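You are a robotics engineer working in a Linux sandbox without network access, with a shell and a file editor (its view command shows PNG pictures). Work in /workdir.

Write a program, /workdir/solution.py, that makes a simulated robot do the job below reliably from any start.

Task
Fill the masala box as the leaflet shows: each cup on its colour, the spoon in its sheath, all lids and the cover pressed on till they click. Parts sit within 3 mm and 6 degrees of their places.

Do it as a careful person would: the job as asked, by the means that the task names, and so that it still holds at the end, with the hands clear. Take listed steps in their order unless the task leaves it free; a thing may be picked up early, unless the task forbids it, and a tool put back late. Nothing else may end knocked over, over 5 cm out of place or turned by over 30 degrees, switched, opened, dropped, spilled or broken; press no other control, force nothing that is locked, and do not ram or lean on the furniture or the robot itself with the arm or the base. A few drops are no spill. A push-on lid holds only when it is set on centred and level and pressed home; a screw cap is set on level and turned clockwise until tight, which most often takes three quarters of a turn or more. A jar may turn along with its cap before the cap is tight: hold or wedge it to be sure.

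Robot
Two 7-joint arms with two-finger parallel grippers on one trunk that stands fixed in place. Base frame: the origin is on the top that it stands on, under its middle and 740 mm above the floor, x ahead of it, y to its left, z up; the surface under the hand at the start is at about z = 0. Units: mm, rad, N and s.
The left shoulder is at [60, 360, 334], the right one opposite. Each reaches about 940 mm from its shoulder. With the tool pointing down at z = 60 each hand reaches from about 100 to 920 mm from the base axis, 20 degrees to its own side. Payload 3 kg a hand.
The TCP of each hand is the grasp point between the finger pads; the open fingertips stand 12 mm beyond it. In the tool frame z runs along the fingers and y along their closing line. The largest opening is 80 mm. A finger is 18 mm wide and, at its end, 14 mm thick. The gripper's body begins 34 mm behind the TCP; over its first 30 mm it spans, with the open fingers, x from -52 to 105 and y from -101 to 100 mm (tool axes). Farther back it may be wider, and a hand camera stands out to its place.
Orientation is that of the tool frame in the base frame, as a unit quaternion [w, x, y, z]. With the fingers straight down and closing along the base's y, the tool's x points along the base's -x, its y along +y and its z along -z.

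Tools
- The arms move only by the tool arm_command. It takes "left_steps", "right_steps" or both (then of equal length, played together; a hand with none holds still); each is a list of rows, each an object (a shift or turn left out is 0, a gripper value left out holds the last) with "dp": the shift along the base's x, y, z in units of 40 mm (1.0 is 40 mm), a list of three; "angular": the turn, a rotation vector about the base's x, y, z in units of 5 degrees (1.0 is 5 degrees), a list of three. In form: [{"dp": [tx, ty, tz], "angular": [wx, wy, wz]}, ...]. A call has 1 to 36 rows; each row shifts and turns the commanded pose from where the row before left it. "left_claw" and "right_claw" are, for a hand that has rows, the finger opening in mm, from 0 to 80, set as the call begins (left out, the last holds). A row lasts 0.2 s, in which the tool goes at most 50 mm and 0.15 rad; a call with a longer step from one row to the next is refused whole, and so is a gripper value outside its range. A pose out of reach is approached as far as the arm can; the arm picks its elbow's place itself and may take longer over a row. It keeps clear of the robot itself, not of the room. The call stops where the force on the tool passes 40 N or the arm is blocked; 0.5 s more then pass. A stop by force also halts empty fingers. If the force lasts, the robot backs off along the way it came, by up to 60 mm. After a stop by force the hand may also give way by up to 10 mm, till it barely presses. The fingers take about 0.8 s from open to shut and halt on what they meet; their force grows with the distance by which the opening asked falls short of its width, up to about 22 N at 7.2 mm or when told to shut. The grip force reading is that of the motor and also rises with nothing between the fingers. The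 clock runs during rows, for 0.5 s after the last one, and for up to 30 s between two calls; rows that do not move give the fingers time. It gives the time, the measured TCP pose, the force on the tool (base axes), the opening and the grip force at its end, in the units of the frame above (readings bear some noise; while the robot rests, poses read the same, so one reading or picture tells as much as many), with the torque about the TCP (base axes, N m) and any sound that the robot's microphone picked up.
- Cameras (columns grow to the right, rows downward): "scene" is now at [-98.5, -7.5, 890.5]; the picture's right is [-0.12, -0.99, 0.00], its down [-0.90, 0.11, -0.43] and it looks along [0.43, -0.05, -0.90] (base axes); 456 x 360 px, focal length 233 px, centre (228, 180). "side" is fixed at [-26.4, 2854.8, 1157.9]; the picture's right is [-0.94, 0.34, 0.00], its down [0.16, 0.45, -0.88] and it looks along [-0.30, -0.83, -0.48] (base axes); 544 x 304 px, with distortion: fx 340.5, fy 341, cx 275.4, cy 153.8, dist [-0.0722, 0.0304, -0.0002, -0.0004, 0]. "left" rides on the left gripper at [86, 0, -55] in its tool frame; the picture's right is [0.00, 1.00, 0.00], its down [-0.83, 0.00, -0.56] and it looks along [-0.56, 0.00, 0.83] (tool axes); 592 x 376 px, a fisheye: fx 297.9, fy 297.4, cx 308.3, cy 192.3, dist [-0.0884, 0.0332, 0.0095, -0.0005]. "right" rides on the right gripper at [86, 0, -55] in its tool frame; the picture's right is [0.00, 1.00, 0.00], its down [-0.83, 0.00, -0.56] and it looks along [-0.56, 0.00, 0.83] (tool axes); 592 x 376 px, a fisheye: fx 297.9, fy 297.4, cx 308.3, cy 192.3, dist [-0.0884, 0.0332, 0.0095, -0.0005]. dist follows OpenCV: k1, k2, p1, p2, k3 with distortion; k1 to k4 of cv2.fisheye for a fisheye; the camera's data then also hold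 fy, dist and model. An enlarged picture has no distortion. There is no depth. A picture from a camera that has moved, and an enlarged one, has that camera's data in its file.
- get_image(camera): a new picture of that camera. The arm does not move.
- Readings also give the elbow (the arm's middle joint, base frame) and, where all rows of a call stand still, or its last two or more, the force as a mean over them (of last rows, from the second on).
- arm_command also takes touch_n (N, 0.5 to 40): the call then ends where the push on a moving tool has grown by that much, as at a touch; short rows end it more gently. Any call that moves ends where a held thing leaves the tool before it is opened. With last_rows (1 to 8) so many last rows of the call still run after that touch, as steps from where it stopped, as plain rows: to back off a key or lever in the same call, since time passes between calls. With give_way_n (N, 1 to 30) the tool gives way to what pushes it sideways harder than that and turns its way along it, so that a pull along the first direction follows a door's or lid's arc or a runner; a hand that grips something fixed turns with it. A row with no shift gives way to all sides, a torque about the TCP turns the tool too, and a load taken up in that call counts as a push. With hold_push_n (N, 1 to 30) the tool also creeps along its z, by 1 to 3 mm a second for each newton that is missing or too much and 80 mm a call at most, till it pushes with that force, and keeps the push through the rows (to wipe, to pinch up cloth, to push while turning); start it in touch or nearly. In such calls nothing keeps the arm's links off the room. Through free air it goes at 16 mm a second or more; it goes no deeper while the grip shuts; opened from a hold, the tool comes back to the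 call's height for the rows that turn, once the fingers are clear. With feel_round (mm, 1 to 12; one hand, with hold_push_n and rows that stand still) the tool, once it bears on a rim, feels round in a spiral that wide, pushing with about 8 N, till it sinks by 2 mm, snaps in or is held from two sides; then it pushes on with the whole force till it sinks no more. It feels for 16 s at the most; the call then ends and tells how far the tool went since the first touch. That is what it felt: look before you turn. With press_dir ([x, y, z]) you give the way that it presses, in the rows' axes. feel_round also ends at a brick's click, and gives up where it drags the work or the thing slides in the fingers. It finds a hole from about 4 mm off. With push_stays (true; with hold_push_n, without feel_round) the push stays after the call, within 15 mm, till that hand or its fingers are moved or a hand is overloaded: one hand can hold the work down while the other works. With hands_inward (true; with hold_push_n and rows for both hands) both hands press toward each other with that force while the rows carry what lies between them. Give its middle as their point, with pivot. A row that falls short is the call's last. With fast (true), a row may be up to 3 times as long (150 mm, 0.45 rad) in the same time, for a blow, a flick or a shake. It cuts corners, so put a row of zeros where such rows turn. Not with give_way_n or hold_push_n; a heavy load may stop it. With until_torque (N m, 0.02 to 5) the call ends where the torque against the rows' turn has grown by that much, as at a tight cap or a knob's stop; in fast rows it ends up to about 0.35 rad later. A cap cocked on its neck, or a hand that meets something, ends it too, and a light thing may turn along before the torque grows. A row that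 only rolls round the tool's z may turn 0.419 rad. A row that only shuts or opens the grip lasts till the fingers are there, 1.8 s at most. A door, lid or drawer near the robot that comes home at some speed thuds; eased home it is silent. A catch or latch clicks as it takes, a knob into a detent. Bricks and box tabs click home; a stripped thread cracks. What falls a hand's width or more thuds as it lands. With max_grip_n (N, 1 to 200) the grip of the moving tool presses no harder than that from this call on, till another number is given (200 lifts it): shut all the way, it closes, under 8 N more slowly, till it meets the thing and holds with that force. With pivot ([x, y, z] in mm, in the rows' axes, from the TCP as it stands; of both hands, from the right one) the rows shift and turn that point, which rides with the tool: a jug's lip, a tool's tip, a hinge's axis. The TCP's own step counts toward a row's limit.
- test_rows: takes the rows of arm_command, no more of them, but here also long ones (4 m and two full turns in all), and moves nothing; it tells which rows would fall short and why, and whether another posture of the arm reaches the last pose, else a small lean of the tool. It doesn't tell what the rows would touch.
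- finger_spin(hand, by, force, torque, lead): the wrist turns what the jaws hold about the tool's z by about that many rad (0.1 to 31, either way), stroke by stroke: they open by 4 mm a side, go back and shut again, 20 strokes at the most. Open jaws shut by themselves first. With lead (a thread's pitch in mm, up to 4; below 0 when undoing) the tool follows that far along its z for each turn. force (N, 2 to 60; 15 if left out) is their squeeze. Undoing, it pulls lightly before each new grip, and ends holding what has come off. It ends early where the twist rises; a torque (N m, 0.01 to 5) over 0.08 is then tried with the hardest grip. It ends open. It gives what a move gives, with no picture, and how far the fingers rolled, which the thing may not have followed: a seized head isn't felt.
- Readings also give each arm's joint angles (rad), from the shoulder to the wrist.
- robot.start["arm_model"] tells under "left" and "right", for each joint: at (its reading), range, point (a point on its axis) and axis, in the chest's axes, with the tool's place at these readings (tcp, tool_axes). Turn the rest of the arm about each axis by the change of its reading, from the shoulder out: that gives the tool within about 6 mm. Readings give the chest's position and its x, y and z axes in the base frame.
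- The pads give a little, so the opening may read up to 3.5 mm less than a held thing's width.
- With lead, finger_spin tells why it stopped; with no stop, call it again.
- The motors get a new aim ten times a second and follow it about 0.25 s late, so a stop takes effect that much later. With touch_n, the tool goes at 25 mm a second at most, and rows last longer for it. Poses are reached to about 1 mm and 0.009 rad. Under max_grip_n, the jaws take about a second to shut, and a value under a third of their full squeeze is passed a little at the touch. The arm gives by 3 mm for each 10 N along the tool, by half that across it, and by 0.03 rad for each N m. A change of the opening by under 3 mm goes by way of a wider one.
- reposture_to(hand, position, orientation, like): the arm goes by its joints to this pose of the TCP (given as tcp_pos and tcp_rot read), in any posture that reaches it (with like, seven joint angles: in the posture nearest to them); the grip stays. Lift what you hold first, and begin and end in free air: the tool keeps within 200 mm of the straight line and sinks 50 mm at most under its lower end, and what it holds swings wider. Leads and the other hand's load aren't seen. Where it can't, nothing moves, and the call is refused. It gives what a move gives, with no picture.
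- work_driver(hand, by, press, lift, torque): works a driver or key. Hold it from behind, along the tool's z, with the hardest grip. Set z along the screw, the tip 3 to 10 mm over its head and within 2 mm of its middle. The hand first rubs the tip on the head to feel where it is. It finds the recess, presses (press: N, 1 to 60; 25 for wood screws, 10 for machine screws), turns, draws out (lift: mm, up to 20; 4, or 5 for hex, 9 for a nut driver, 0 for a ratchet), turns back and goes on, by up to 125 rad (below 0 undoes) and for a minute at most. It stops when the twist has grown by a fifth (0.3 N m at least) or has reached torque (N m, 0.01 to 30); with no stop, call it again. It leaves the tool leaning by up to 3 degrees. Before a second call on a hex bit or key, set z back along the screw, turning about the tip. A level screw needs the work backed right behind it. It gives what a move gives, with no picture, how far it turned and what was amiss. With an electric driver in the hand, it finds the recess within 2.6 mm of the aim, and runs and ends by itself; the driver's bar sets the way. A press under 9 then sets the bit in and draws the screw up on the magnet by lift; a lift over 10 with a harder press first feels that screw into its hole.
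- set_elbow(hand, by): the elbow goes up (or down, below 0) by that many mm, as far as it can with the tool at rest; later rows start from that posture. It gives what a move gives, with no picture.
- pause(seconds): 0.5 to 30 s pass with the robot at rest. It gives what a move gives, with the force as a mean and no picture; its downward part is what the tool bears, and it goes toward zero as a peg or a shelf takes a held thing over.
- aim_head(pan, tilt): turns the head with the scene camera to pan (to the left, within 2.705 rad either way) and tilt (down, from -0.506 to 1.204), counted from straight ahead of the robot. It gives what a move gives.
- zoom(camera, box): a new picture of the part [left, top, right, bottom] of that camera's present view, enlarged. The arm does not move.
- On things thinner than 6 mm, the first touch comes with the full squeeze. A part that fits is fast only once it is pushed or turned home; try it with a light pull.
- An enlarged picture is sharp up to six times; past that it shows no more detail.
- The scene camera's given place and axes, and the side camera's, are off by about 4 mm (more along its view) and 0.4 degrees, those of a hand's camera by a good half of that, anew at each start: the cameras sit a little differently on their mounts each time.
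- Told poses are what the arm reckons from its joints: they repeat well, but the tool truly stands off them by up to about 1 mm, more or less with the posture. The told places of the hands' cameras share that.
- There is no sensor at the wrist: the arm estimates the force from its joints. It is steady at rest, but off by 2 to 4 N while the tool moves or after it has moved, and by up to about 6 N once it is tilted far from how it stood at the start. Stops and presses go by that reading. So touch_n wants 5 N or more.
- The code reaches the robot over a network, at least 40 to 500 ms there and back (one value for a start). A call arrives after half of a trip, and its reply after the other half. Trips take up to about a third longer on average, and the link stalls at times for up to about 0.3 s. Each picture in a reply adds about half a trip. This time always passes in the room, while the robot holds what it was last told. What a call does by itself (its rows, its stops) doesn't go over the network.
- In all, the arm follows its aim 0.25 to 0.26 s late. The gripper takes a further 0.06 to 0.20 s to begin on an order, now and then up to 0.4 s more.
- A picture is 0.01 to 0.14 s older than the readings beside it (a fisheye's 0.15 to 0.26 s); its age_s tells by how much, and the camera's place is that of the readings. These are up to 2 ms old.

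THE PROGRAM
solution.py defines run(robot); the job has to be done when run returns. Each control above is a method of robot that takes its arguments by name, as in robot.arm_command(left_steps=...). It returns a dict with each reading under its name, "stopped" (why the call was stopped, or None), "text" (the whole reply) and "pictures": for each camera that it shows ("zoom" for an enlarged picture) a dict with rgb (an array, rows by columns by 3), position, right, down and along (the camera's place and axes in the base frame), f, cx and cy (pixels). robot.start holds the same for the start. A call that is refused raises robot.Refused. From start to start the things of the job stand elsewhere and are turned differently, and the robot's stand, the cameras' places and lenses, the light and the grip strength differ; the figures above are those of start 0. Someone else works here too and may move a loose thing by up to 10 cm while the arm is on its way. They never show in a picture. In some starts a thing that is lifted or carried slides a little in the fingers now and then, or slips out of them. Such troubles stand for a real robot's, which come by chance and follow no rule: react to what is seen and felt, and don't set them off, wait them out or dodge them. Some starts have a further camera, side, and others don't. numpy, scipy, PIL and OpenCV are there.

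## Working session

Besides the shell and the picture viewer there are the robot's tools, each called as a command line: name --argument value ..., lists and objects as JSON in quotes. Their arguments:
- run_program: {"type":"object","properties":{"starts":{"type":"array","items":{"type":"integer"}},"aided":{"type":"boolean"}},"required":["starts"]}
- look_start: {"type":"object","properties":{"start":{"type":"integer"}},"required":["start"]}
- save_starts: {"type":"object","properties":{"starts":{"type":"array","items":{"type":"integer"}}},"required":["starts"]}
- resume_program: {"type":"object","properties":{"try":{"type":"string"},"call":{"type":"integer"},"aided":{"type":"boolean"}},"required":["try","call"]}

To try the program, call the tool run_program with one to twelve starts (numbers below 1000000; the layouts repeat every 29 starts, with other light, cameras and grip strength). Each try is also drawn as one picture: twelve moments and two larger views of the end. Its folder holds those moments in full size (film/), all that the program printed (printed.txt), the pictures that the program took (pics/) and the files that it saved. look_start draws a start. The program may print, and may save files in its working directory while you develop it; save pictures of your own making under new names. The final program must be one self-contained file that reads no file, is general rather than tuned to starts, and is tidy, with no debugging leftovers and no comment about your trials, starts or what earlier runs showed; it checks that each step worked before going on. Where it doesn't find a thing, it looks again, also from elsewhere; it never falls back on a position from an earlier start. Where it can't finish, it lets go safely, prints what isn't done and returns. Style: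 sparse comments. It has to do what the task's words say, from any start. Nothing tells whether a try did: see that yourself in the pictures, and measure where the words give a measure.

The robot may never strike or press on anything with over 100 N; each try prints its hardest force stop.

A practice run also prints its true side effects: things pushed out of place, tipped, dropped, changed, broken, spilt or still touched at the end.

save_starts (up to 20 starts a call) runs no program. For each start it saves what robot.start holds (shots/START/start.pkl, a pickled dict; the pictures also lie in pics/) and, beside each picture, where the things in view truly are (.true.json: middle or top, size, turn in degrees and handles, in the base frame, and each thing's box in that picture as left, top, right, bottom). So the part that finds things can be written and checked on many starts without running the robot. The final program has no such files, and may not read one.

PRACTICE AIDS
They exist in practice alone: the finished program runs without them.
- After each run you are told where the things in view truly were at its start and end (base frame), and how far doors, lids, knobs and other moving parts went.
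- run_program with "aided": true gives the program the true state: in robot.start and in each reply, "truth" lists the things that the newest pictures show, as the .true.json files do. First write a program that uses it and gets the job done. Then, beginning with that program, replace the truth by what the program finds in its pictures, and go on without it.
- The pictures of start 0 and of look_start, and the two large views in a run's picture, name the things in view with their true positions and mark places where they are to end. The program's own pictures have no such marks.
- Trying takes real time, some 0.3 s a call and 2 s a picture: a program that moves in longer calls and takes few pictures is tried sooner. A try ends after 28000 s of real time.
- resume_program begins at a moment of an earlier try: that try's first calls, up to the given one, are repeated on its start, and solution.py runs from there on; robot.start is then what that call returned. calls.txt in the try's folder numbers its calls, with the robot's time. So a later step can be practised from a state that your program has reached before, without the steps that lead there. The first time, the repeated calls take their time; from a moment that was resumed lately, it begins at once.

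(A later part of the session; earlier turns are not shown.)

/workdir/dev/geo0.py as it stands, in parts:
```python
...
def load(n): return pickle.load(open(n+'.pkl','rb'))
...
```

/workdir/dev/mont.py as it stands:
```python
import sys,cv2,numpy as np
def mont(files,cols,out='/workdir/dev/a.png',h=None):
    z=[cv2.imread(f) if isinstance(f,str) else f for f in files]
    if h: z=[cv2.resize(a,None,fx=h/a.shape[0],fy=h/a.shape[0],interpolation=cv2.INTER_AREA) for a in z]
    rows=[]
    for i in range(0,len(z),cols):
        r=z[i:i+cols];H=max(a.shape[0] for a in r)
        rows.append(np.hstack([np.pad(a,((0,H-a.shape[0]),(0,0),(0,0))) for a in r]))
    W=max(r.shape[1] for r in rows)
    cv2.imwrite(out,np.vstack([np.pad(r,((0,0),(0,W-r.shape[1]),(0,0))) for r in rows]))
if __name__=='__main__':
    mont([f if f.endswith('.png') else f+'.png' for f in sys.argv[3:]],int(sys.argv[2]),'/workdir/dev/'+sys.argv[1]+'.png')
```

```bash
cd /workdir; cat dev/core.py dev/data.py dev/collect.py dev/t17.py
```

```text
import glob as _g, pickle, time, os, sys
for _f in sorted(_g.glob('/workdir/dev/src/*.py')): exec(compile(open(_f).read(),_f,'exec'))
np.set_printoptions(precision=2,suppress=True,linewidth=160)
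def truth_things(T):
    out=[]
    for t in T:
        k={'masala box':'box','cup lid':'lid','spice spoon':'spoon','window cover':'cover'}.get(t['name'],'cup' if t['name'].endswith(' cup') else None)
        if k: out.append(Thing(k,np.array(t['centre'])-[0,0,SIZE[k][1]/2],axes=rot(2,np.radians(t['yaw']+90)),spice=t['name'].split()[0] if k=='cup' else None))
    return out
def all_truth(s):
    import json
    seen={}
    for f in _g.glob(f'/workdir/shots/{s%29}/pics/*.true.json'):
        for t in json.load(open(f))['things']: seen[(t['name'],tuple(t['centre']))]=t
    return list(seen.values())
OFFS={s:0 for s in (0,7,11,20,23)}; OFFS.update({s:-200 for s in (2,6,10,14,15,18,22,24,25)}); OFFS[27]=-150
def truth_room(s):
    o=OFFS.get(s%29,-100); dx=-50 if s%29==27 else 0
    return Room(truth_things(all_truth(s)),800+dx,-720+o,(545+dx,-255+o,165+o))
class Fake:
    Refused=RuntimeError
    def __init__(s,n): s.start=pickle.load(open(f'/workdir/shots/{n}/start.pkl','rb'))
def which_start(robot):
    p=np.array(robot.start['left_tcp_pos'])
    box=[t for t in robot.start['truth'] if t['name']=='salt cup'][0]['centre']
    return min(range(29),key=lambda s:np.linalg.norm(np.array([t for t in all_truth(s) if t['name']=='salt cup'][0]['centre'])-box))
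def extra(s): return [l for l in s['text'].split('\n') if not l.startswith(('left_','right_','chest','head','time','left j','right j'))]
def park(rig,arm):
    p=np.array([380,560,380.]) if arm.name=='left' else np.array([390,-470,400.])
    rig.travel(arm,rig.postures(arm,[Approach(tool_down(0),p,p)],nearness=0)[0][2])
def keep(name,r,cam,rig=None):
    p=r['pictures'][cam]
    cv2.imwrite(name+'.png',p['rgb'][...,::-1])
    pickle.dump(dict(pic=p,truth=r.get('truth'),state=rig and {k:v for k,v in rig.state.items() if k!='pictures'}),open(name+'.pkl','wb'))
    return p
exec(open('/workdir/dev/core.py').read())
RUNS=sorted(_g.glob('/workdir/runs/01[12]_start*'))
def dset(r): return pickle.load(open(r+'/data.pkl','rb'))
def hand_bodies(opening):
    f=finger_points(opening); f=np.vstack([f,f*[1,1,0]+[0,0,-34]])*[1.15,1,1]
    return [f[f[:,1]*s>0]+[0,-2*s,2] for s in (1,-1)]+[f[f[:,1]*s>0]+[0,2*s,0] for s in (1,-1)]+[np.array([(x,y,z) for x in (25,-25) for y in np.linspace(-105,105,15) for z in (-30,-60)],float)]
def mkview(d):
    p=d['pic']; v=View(p,np.array(p['position']),np.array([p['right'],p['down'],p['along']]).T,[place(b,*d['pose']) for b in hand_bodies(d['opening'])])
    if v.fisheye is not None:
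        c=np.median(v.colour(place(np.array([(11,s*(d['opening']/2+y),z) for s in (1,-1) for y in np.linspace(13,20,5) for z in np.linspace(-16,-24,5)],float),*d['pose'])),0); v.rgb*=c.mean()/c
    return v
def full_truth(D):
    seen={}
    for T in [d['truth'] for d in D]+[all_truth(D[0]['layout'])]:
        for t in T or []:
            if not any(u['name']==t['name'] and np.linalg.norm(np.subtract(u['centre'],t['centre']))<8 for u in seen.values()): seen[len(seen)]=t
    return list(seen.values())
sys.path.insert(0,'/workdir/dev')
from mont import mont
def draw(v,t,shape=None,k=1,im=None,col=(0,255,0)):
    if im is None: im=cv2.resize(v.rgb[...,::-1].astype('u1'),None,fx=k,fy=k,interpolation=cv2.INTER_CUBIC)
    P,n,seen=outline(v,SHAPES[t.kind] if shape is None else shape,t.pos,t.axes); uv=v.project(P); ok=v.sample(v.clear,uv)>.5
    for p,s,o in zip(uv,seen,ok):
        if s>.3: cv2.circle(im,tuple((((p+.5)*k-.5)*8).round().astype(int).tolist()),8,col if o else (0,0,255),-1,cv2.LINE_AA,3)
    return im
def crop(im,c,h):
    c=np.round(c).astype(int); return np.pad(im,((h,h),(h,h),(0,0)))[max(c[1],0):max(c[1],0)+2*h,max(c[0],0):max(c[0],0)+2*h]
exec(open('/workdir/dev/core.py').read())
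CAM=np.array([86,0,-55.])
def outlooks(point,dist,pitches=(24,12),sight=24):
    s=np.array([-np.sin(np.radians(sight)),0,np.cos(np.radians(sight))]); out=[]
    for k,p in enumerate(pitches):
        for yaw in np.radians(np.arange(-180,180,20)):
            axes=tool_down(yaw,np.radians(p)); t=point-axes@(dist*s+CAM)
            out.append(Approach(axes,t,t,0.5*k))
    return out
def run(robot):
    s=which_start(robot); rig=Rig(robot,Room()); T0=time.time(); L,R=rig.arms; D=[]
    def rec(tag,arm,r,cam,**k): D.append(dict(tag=tag,arm=arm.name,pic=r['pictures'][cam],truth=r.get('truth'),pose=rig.pose(arm),opening=arm.opening,layout=s,**k))
    def snap(tag,arm,**k): r=robot.get_image(camera=arm.name); rec(tag,arm,r,arm.name,**k); return r['pictures'][arm.name]
    def zoom(tag,arm,c,h,**k):
        c=np.clip(c,h,[592-h,376-h]); r=robot.zoom(camera=arm.name,box=[float(c[0]-h),float(c[1]-h),float(c[0]+h),float(c[1]+h)]); rec(tag,arm,r,'zoom',**k)
    def proj(p,X):
        X=X-p['position']; x,y,z=X@p['right'],X@p['down'],X@p['along']; r=np.hypot(x,y); t=np.arctan2(r,z); d=t*(1-.088*t*t)/r
        return np.array([p['f']*x*d+p['cx'],p['f']*y*d+p['cy']])
    TT=all_truth(s); TH=truth_things(TT); rnd=np.random.default_rng(s)
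    tilted=[t for t in TH if any(u['tilt']>8 and np.allclose(u['centre'][:2],t.pos[:2]) for u in TT)]
    def close(arm,things):
        for t in things:
            try:
                if t.kind in('cup','lid','spoon'):
                    top=t.at({'cup':54,'lid':24,'spoon':50}[t.kind]); ap=[Approach(tool_down(y,np.radians(p)),top+90*UP,top+90*UP,k) for y in np.radians(np.arange(-180,180,20)) for k,p in enumerate((0,15,30,45,-25))]
                    h=110
                else:
                    ap=[Approach(tool_down(y),t.pos+165*UP,t.pos+165*UP) for y in np.radians(np.arange(-180,180,20))]; h=188
                for a in ap: a.end=a.start
                rig.go(arm,ap); p=snap('near',arm,thing=(t.kind,t.pos,t.spice)); zoom('zoom',arm,proj(p,t.at(20)),h,thing=(t.kind,t.pos,t.spice))
                if t.kind=='box':
                    p0,a0=arm.aim
                    for d in (-1.2,1.2):
                        rig.slide(arm,p0,rot(2,d)@a0); rig.slide(arm,p0,rot(2,d)@a0); zoom('roll',arm,proj(p,t.at(20)),h,thing=(t.kind,t.pos,t.spice))
            except Trouble as e: print('close',t.kind,t.pos,e)
    for arm,pts in ((R,[(500,-150),(250,-150),(250,-400),(250,-620),(500,-620),(500,-400)]),(L,[(500,350),(250,350),(250,100),(500,100)])):
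        rig.room=Room()
        for x,y in pts:
            try: rig.go(arm,outlooks(np.array([x,y,0.]),350))
            except Trouble as e: print('survey',x,y,e); continue
            snap('survey',arm,aim=(x,y))
        rig.room=truth_room(s); rig.grip(arm,32)
        if arm is R: close(R,[t for t in TH if t.kind=='cover']+[t for t in tilted if t.pos[1]<-250][:1]); park(rig,R)
        else:
            pick=[t for t in tilted if t.pos[1]>-200 and t.kind=='cup'][:2]+[t for t in tilted if t.pos[1]>-200 and t.kind=='lid'][:1]
            rest=[t for t in TH if t not in tilted and t.pos[1]>-200]
            cups=[t for t in rest if t.kind=='cup']; lids=[t for t in rest if t.kind=='lid']
            sp=Thing('spoon',np.array([252-50*(s==27),145+OFFS.get(s,-100),12.]))
            close(L,pick+[cups[rnd.integers(len(cups))]]+lids[:1]+[sp]+[t for t in TH if t.kind=='box'])
    pickle.dump(D,open('data.pkl','wb')); print(len(D),time.time()-T0)
exec(open('/workdir/dev/data.py').read())
ims=[]; ROOMS={}
for r in RUNS[:int(sys.argv[1])] if len(sys.argv)>1 else RUNS:
    D=dset(r); T=full_truth(D); TH=truth_things(T); t0=time.time()
    V=[mkview(d) for d in D if d['tag']=='survey']
    B=[(v,t) for v in V for t in boxes(v,())]; box=best_of(B,150)
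    C=[(v,t) for v in V for t in covers(v)]; cov=best_of(C,150)
    sm=[t for t in best_of([(v,t) for v in V for t in small_things(v,('cup','lid'))],45) if apart(t.pos,box[0].pos)>110]
    cups=name_cups([t for t in sm if t.kind=='cup'],list(SEATS)); lids=[t for t in sm if t.kind=='lid']
    H=[(v,t) for v in V for t in holders(v)]; hol=[h for h in best_of(H,30) if all(t.gap(h.at(10))>0 for t in box[:1]+cups+lids)]
    room=Room(box[:1]+cov[:1]+cups+lids+hol[:1]); map_room(V,room); ROOMS[D[0]['layout']]=room
    def err(t):
        c=[u for u in TH if u.kind==t.kind.replace('holder','spoon') and u.spice==t.spice]
        return round(min(apart(u.pos,t.at(SIZE[t.kind][1]/2)) for u in c)) if c else -1
    tb=[t for t in TH if t.kind=='box'][0]
    print(r[-3:],'box',len(B),[(err(t),round(t.score,2),round(np.degrees(between(t.axes[:,0],tb.axes[:,0])),1)) for t in box],'cov',len(C),[(err(t),round(t.score,2)) for t in cov],'hol',len(H),[(err(t),round(t.score,2)) for t in hol],'cups',sum(t.kind=='cup' for t in sm),[err(t) for t in cups],'%.2f'%max(tint_gap(t.tint,t.spice) for t in cups),'lids',[err(t) for t in lids],'%.2f'%min(t.score for t in sm),room.right_wall,room.back_wall,np.array(room.leaflet),OFFS.get(D[0]['layout'],-100),'%.0fs'%(time.time()-t0))
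    im=cv2.cvtColor((room.floor[::-1,::-1,2]*20).astype('u1'),cv2.COLOR_GRAY2BGR); f=lambda p:(int((620-p[1])/5),int((800-p[0])/5))
    for t in room.things: cv2.circle(im,f(t.pos),int(SIZE[t.kind][0]/5),(0,255,0) if t.kind=='cup' else (255,128,0))
    cv2.rectangle(im,f((room.leaflet[0],room.leaflet[1])),f((800,room.leaflet[2])),(0,0,255)); cv2.rectangle(im,f((0,room.right_wall)),f((room.back_wall,700)),(0,255,255)); ims.append(np.pad(im,((0,4),(0,4),(0,0)),constant_values=128))
mont(ims,4); pickle.dump({k:dict(vars(r),things=[vars(t) for t in r.things]) for k,r in ROOMS.items()},open('/workdir/dev/rooms.pkl','wb'))
```

View /workdir/start0/pics/000_scene.png

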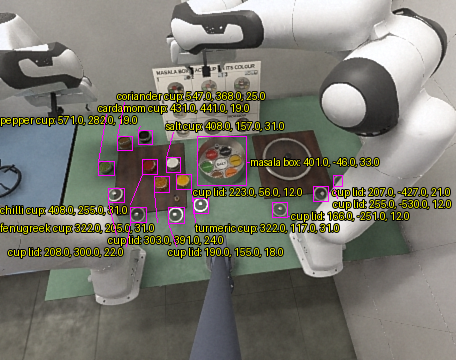

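```bash
cd /workdir; ls runs; ls runs/006_start0 runs/006_start0/pics | head -60; cat dev/mont.py; cat dev/t9.py; python -c "
import json
T=json.load(open('shots/0/pics/000_scene.true.json'))
for t in T['things']: print(t)
print({k:v for k,v in T.items() if k!='things'})
"; cat runs/006_start0/calls.txt | cut -c1-250 | head -60
```

```text
003_start0
004_start0
005_start0
006_start0
007_start11
007_start14
007_start22
007_start27
007_start9
008_start7
009_start7
010_start7
011_start116
011_start117
012_start118
012_start119
012_start120
012_start122
012_start125
012_start126
012_start127
012_start130
012_start137
012_start138
012_start140
012_start143
runs/006_start0:
calls.txt
film
film.png
held.pkl
held.png
heldcup.pkl
heldcup.png
heldz.pkl
heldz.png
hover.pkl
hover.png
hover2.pkl
hover2.png
hoverz.pkl
hoverz.png
inbox.pkl
inbox.png
overbox.pkl
overbox.png
pics
placed.pkl
placed.png
printed.txt
solution.py
sp_done.pkl
sp_done.png
sp_grip.pkl
sp_grip.png
sp_in.pkl
sp_in.png
sp_lift.pkl
sp_lift.png
sp_open.pkl
sp_open.png
sp_over.pkl
sp_over.png

runs/006_start0/pics:
000_left.json
000_left.png
000_right.json
000_right.png
000_scene.json
000_scene.png
000_side.json
000_side.png
009_left.json
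009_left.png
010_zoom.json
010_zoom.png
012_left.json
012_left.png
013_zoom.json
013_zoom.png
016_left.json
016_left.png
017_scene.json
017_scene.png
038_scene.json
import sys,cv2,numpy as np
def mont(files,cols,out='/workdir/dev/a.png',h=None):
    z=[cv2.imread(f) if isinstance(f,str) else f for f in files]
    if h: z=[cv2.resize(a,None,fx=h/a.shape[0],fy=h/a.shape[0],interpolation=cv2.INTER_AREA) for a in z]
    rows=[]
    for i in range(0,len(z),cols):
        r=z[i:i+cols];H=max(a.shape[0] for a in r)
        rows.append(np.hstack([np.pad(a,((0,H-a.shape[0]),(0,0),(0,0))) for a in r]))
    W=max(r.shape[1] for r in rows)
    cv2.imwrite(out,np.vstack([np.pad(r,((0,0),(0,W-r.shape[1]),(0,0))) for r in rows]))
if __name__=='__main__':
    mont([f if f.endswith('.png') else f+'.png' for f in sys.argv[3:]],int(sys.argv[2]),'/workdir/dev/'+sys.argv[1]+'.png')
exec(open('/workdir/dev/data.py').read())
kind=sys.argv[1]; ims=[]; FIT=[]; ER=[]
for r in RUNS:
    D=dset(r); T=full_truth(D)
    for d in D:
        if d['tag']!='zoom' or d['thing'][0]!=kind: continue
        v=mkview(d); v.field(1.0); t0=time.time(); t=Thing(kind,d['thing'][1]+[3,-2,0]); t.pos[2]=6
        tt=min(T,key=lambda u:apart(u['centre'],t.pos))
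        b=fit(v,t,[14,14,9,.5,.5,0] if kind!='cover' else [14,14,9,.15,.15,0])
        c=b.at(SIZE[kind][1]/2); ER.append([*(c-tt['centre']),np.degrees(b.tilt)-tt['tilt'],b.score,time.time()-t0])
        if abs(ER[-1][3])>1.2 or '-v' in sys.argv: print(r[-3:],d['arm'][0],d['thing'][2],'true tilt',tt['tilt'],'fit %.1f'%(np.degrees(b.tilt)),'err',c-tt['centre'],'score %.2f'%(b.score))
        ims.append(crop(draw(v,b),v.project(b.at(20)),150 if kind!='cover' else 200)); FIT.append((v,b))
print('mean',np.mean(ER,0),'std',np.std(ER,0),'min',np.min(ER,0),'max',np.max(ER,0))
mont(ims[:24],6 if kind!='cover' else 4)
pickle.dump([(v,b) for v,b in FIT],open(f'/tmp/fit_{kind}.pkl','wb'))
{'name': 'masala box', 'centre': [401.0, -46.0, 33.0], 'size': [201.0, 201.0, 66.0], 'yaw': -82.0, 'tilt': 0, 'foot_top_z': [0.0, 66.0], 'box': [197, 136, 246, 185]}
{'name': 'salt cup', 'centre': [408.0, 157.0, 31.0], 'size': [53.0, 53.0, 37.0], 'yaw': 142.0, 'tilt': 0, 'foot_top_z': [12.0, 49.0], 'box': [166, 157, 180, 172]}
{'name': 'turmeric cup', 'centre': [322.0, 117.0, 31.0], 'size': [53.0, 53.0, 37.0], 'yaw': -161.0, 'tilt': 0, 'foot_top_z': [12.0, 49.0], 'box': [176, 174, 191, 189]}
{'name': 'pepper cup', 'centre': [571.0, 282.0, 19.0], 'size': [53.0, 53.0, 37.0], 'yaw': 77.0, 'tilt': 0, 'foot_top_z': [0.0, 37.0], 'box': [138, 130, 152, 144]}
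{'name': 'chilli cup', 'centre': [408.0, 255.0, 31.0], 'size': [53.0, 53.0, 37.0], 'yaw': -90.0, 'tilt': 0, 'foot_top_z': [12.0, 49.0], 'box': [142, 159, 157, 174]}
{'name': 'cardamom cup', 'centre': [431.0, 441.0, 19.0], 'size': [53.0, 53.0, 37.0], 'yaw': -64.0, 'tilt': 0, 'foot_top_z': [0.0, 37.0], 'box': [98, 161, 114, 175]}
{'name': 'coriander cup', 'centre': [547.0, 368.0, 25.0], 'size': [53.0, 53.0, 37.0], 'yaw': 149.0, 'tilt': 18, 'foot_top_z': [-4.0, 54.0], 'box': [117, 136, 132, 150]}
{'name': 'fenugreek cup', 'centre': [322.0, 205.0, 31.0], 'size': [53.0, 53.0, 37.0], 'yaw': 83.0, 'tilt': 0, 'foot_top_z': [12.0, 49.0], 'box': [154, 176, 169, 192]}
{'name': 'spice spoon', 'centre': [252.0, 145.0, 41.0], 'size': [17.0, 8.0, 58.0], 'yaw': -90.0, 'tilt': 0, 'foot_top_z': [12.0, 70.0]}
{'name': 'cup lid', 'centre': [303.0, 391.0, 24.0], 'size': [59.0, 59.0, 24.0], 'yaw': 31.0, 'tilt': 0, 'foot_top_z': [12.0, 36.0], 'box': [108, 188, 124, 202]}
{'name': 'cup lid', 'centre': [190.0, 155.0, 18.0], 'size': [59.0, 59.0, 24.0], 'yaw': 155.0, 'tilt': 13, 'foot_top_z': [-2.0, 39.0], 'box': [168, 207, 184, 223]}
{'name': 'cup lid', 'centre': [223.0, 56.0, 12.0], 'size': [59.0, 59.0, 24.0], 'yaw': -164.0, 'tilt': 0, 'foot_top_z': [0.0, 24.0], 'box': [193, 198, 208, 213]}
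{'name': 'cup lid', 'centre': [208.0, 300.0, 22.0], 'size': [59.0, 59.0, 24.0], 'yaw': 88.0, 'tilt': 20, 'foot_top_z': [0.0, 43.0], 'box': [130, 207, 146, 222]}
{'name': 'cup lid', 'centre': [207.0, -427.0, 21.0], 'size': [59.0, 59.0, 24.0], 'yaw': -1.0, 'tilt': 20, 'foot_top_z': [0.0, 43.0], 'box': [313, 186, 328, 201]}
{'name': 'cup lid', 'centre': [255.0, -530.0, 12.0], 'size': [59.0, 59.0, 24.0], 'yaw': -88.0, 'tilt': 0, 'foot_top_z': [0.0, 24.0], 'box': [333, 175, 342, 186]}
{'name': 'cup lid', 'centre': [166.0, -251.0, 12.0], 'size': [59.0, 59.0, 24.0], 'yaw': 110.0, 'tilt': 0, 'foot_top_z': [0.0, 24.0], 'box': [272, 202, 287, 217]}
{'time_s': 0.0}
1 2.8 s reposture_to
2 5.8 s reposture_to
3 7.3 s arm_command
4 8.8 s arm_command
5 10.3 s arm_command
6 11.8 s arm_command
7 12.2 s get_image
8 12.8 s zoom
9 15.1 s arm_command
10 15.4 s get_image
11 16.0 s zoom
12 17.5 s arm_command
13 17.9 s get_image
14 18.6 s get_image
15 19.9 s arm_command
16 21.4 s arm_command
17 22.8 s arm_command
18 24.4 s arm_command
19 25.9 s arm_command
20 27.4 s arm_command
21 29.0 s arm_command
22 30.5 s arm_command
23 31.9 s arm_command
24 33.4 s arm_command
25 34.9 s arm_command
26 36.4 s arm_command
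27 37.9 s arm_command
28 39.4 s arm_command
29 41.0 s arm_command
30 42.5 s arm_command
31 42.9 s get_image
32 44.4 s arm_command
33 44.8 s get_image
34 45.3 s get_image
35 47.8 s arm_command
36 48.1 s get_image
37 49.8 s arm_command
38 50.2 s get_image
39 52.9 s arm_command
40 53.3 s get_image
41 54.8 s arm_command
42 56.2 s arm_command
43 56.6 s get_image
44 57.2 s get_image
45 57.7 s get_image
46 62.2 s reposture_to
47 63.5 s arm_command
48 65.2 s arm_command
49 65.6 s get_image
50 67.9 s arm_command
51 68.2 s get_image
52 68.8 s zoom
53 71.0 s arm_command
54 71.4 s zoom
55 72.1 s get_image
56 74.4 s arm_command
57 75.5 s arm_command
58 75.9 s zoom
59 76.5 s get_image
60 81.6 s arm_command
```

```bash
cd /workdir/runs/006_start0; python /workdir/dev/mont.py a 3 hoverz heldz placed sp_open sp_lift sp_over; python /workdir/dev/mont.py b 3 hover held heldcup overbox inbox sp_grip; cat solution.py; cat printed.txt | head -80
```

```text
exec(open('/workdir/dev/lib0.py').read())
def run(robot):
    b=B(robot); t=time.time(); h='left'
    jgo(b,'right',[450,-450,380],tool())
    R=tool(-30)
    jgo(b,h,[223,56,120],R); b.claw(h,40)
    b.go(h,[223,56,23.5],R); b.claw(h,0); rep(b,h,'grip')
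    b.go(h,[223,56,130],R); rep(b,h,'lift')
    b.snap(h,'held'); b.zoom(h,[188,120,428,360],'heldz')
    b.go(h,[408,157,140],R); b.snap(h,'hover');b.zoom(h,[158,70,458,370],'hoverz')
    b.go(h,[408,157,80],R); b.snap(h,'hover2'); truth(b,'cup lid',[408,157])
    b.go(h,[408,157,74],R)
    for i in range(16):
        cmd(b,h,[[0,0,-1.5],[0,0,0],[0,0,0]],'down')
        if b.s['stopped'] or b.s[h+'_wrist_force'][2]>32: break
    print(list(b.s))
    truth(b,'cup lid',[408,157])
    b.go(h,[408,157,140],R); rep(b,h,'lift'); truth(b,'salt cup'); b.snap(h,'heldcup')
    b.go(h,[401,-46,140],R); b.snap(h,'overbox')
    b.go(h,[401,-46,66],R); b.snap(h,'inbox')
    cmd(b,h,[[0,0,-2]]*10,'touch',touch_n=6); truth(b,'salt cup')
    b.claw(h,30); b.go(h,[401,-46,140],R);truth(b,'salt cup'); truth(b,'cup lid',[401,-46]); b.snap(h,'placed')
    # spoon
    R=tool(0,-15)
    jgo(b,h,[252,145,130],R); b.claw(h,40); b.go(h,[252,145,62],R); b.snap(h,'sp_open'); b.claw(h,0,max_grip_n=12); rep(b,h,'spoon'); truth(b,'spice spoon')
    b.zoom(h,[238,200,378,340],'sp_grip')
    b.go(h,[252,145,130],R);b.zoom(h,[238,200,378,340],'sp_lift');truth(b,'spice spoon')
    a=np.radians(8);X=np.array([401+86*np.cos(a),-46+86*np.sin(a),0]);R=tool(8,-15)
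    b.go(h,X+[0,0,130],R); b.go(h,X+[0,0,90],R); b.zoom(h,[228,130,388,290],'sp_over');truth(b,'spice spoon')
    cmd(b,h,[[0,0,-2]]*20,'touch',touch_n=5); truth(b,'spice spoon'); b.zoom(h,[228,180,388,340],'sp_in')
    b.claw(h,25); b.go(h,X+[0,0,130],R); truth(b,'spice spoon'); b.snap(h,'sp_done'); truth(b,'masala box')
    print(time.time()-t)
jgo right [ 450 -450  380] [-0.21 -0.49 -0.02  2.44 -0.01  1.19 -0.22] -> [450.5, -449.5, 379.7] [-0.199, -0.483, -0.024, 2.431, -0.012, 1.197, -0.216] None [] 2.8 2.4
jgo left [223  56 120] [ 1.06 -0.12  0.02  2.9   0.01  0.36  0.55] -> [223.0, 56.7, 119.7] [1.016, -0.119, 0.066, 2.904, 0.019, 0.351, 0.541] None [] 5.8 2.7
  grip [222.9, 55.6, 23.5] F [-0.9, 0.9, 1.0] M [0.0, 0.12, 0.06] w 13.0 22.3 None [] 10.3
  lift [222.2, 56.3, 130.2] F [1.5, 1.3, -0.8] M [-0.12, 0.25, -0.16] w 13.0 21.9 None [] 11.8
  truth cup lid [408.0, 157.0, 69.0] yaw -163.0 tilt 0 [57.0, 81.0]
  down [407.9, 156.7, 72.7] F [-1.8, -0.5, -0.6] M [0.05, -0.12, 0.12] w 13.0 21.2 None [] 21.4
  down [407.9, 156.6, 71.0] F [-1.5, 0.3, 1.1] M [-0.04, -0.09, 0.15] w 13.0 22.0 None [] 22.8
  down [407.7, 156.5, 69.9] F [-0.9, 0.9, 0.7] M [-0.1, -0.05, 0.16] w 13.0 22.0 None [] 24.4
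  down [408.0, 156.6, 68.2] F [-0.2, 2.0, 2.3] M [-0.18, 0.1, 0.16] w 13.0 22.1 None [] 25.9
  down [408.0, 156.6, 66.5] F [0.8, 1.0, 3.2] M [-0.01, 0.18, 0.14] w 13.0 21.8 None [] 27.4
  down [407.9, 156.8, 65.4] F [0.9, 1.8, 4.2] M [0.07, 0.14, 0.16] w 13.0 21.7 None ['heard: snap'] 29.0
  down [407.9, 156.7, 65.3] F [-0.2, 1.9, 9.1] M [0.05, 0.22, 0.17] w 13.0 22.6 None [] 30.5
  down [408.1, 156.6, 65.3] F [-0.7, 2.3, 11.4] M [0.04, 0.24, 0.14] w 13.0 22.0 None [] 31.9
  down [408.3, 156.4, 65.2] F [-0.2, 3.6, 16.1] M [-0.03, 0.24, 0.11] w 13.0 22.4 None [] 33.4
  down [408.5, 156.3, 65.4] F [-1.1, 3.6, 18.5] M [-0.07, 0.19, 0.1] w 13.0 22.3 None [] 34.9
  down [408.8, 156.1, 65.2] F [-1.4, 3.7, 19.0] M [-0.14, 0.18, 0.12] w 13.0 22.7 None [] 36.4
  down [409.2, 155.9, 63.9] F [-3.5, 0.9, 21.5] M [-0.1, 0.13, 0.09] w 13.0 21.3 None [] 37.9
  down [409.3, 155.7, 63.9] F [-2.2, 3.4, 25.5] M [-0.01, 0.11, 0.04] w 13.0 21.9 None [] 39.4
  down [409.6, 155.6, 63.8] F [-4.3, 1.5, 31.0] M [0.03, 0.11, 0.01] w 13.0 22.1 None [] 41.0
  down [409.8, 155.6, 63.7] F [-4.8, 2.4, 34.7] M [-0.01, 0.1, 0.0] w 13.0 21.7 None [] 42.5
['stopped', 'text', 'time', 'left_tcp_pos', 'left_tcp_rot', 'left_wrist_force', 'left_mean force', 'left_moment', 'left_width', 'left_grip_force', 'left_joint angles', 'left_elbow', 'right_tcp_pos', 'right_tcp_rot', 'right_wrist_force', 'right_mean force', 'right_moment', 'right_width', 'right_grip_force', 'right_joint angles', 'right_elbow', "left joints allow a turn about the tool's z of", 'chest position', 'chest axes', 'head pan, tilt', 'truth', 'pictures']
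  truth cup lid [410.0, 155.0, 54.0] yaw -163.0 tilt 0 [42.0, 66.0]
go left [408 157 140] -> [405.6, 158.4, 127.4] None [0.1, -0.1, -0.8] 13.0 []
  lift [405.6, 158.4, 127.4] F [0.1, -0.1, -0.8] M [0.17, 0.13, -0.11] w 13.0 22.4 None [] 44.4
  truth salt cup [405.0, 159.0, 94.0] yaw 142.0 tilt 0 [75.0, 113.0]
  touch [401.3, -46.2, 56.0] F [1.2, 0.3, 2.1] M [-0.12, 0.28, -0.07] w 13.0 21.7 stopped in row 8 (left hand): the force on the tool changed by as much as was asked; the commanded pose now lies on the row's line, as far along as the tool got ["stopped in row 8 (left hand): the force on the tool changed by as much as was asked; the commanded pose now lies on the row's line, as far along as the tool got"] 52.9
  truth salt cup [401.0, -46.0, 23.0] yaw 142.0 tilt 0 [4.0, 41.0]
  truth salt cup [401.0, -47.0, 23.0] yaw 143.0 tilt 0 [4.0, 41.0]
  truth cup lid [401.0, -47.0, 46.0] yaw -163.0 tilt 0 [34.0, 58.0]
jgo left [252 145 130] [ 1.21  0.04 -0.01  2.7   2.44 -0.38 -1.29] -> [252.0, 144.6, 130.2] [1.136, 0.044, 0.073, 2.705, 2.428, -0.386, -1.271] None [] 62.2 3.3
  spoon [251.4, 144.9, 62.2] F [-0.8, 1.7, 1.5] M [-0.19, 0.11, -0.01] w 15.7 10.4 None [] 67.9
  truth spice spoon [252.0, 144.0, 41.0] yaw -90.0 tilt 1 [12.0, 70.0]
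  truth spice spoon [254.0, 145.0, 108.0] yaw -90.0 tilt 1 [79.0, 137.0]
go left [486.2 -34.  130. ] -> [408.2, 26.1, 129.3] None [0.5, -0.3, 0.9] 15.7 []
go left [486.2 -34.   90. ] -> [416.9, 20.2, 122.8] None [-0.4, -1.1, 1.6] 15.7 []
  truth spice spoon [418.0, 20.0, 102.0] yaw -85.0 tilt 2 [73.0, 131.0]
  touch [417.0, 19.7, 83.0] F [0.2, -2.2, 1.3] M [0.21, 0.11, 0.3] w 15.7 10.6 None [] 81.6
  truth spice spoon [419.0, 19.0, 62.0] yaw -85.0 tilt 2 [33.0, 92.0]
go left [486.2 -34.  130. ] -> [439.1, 3.2, 97.5] None [-2.2, 0.9, 0.4] 24.6 []
  truth spice spoon [376.0, 26.0, 12.0] yaw -98.0 tilt 82 [4.0, 20.0]
  truth masala box [401.0, -46.0, 33.0] yaw -82.0 tilt 0 [0.0, 66.0]
142.2354428768158
```

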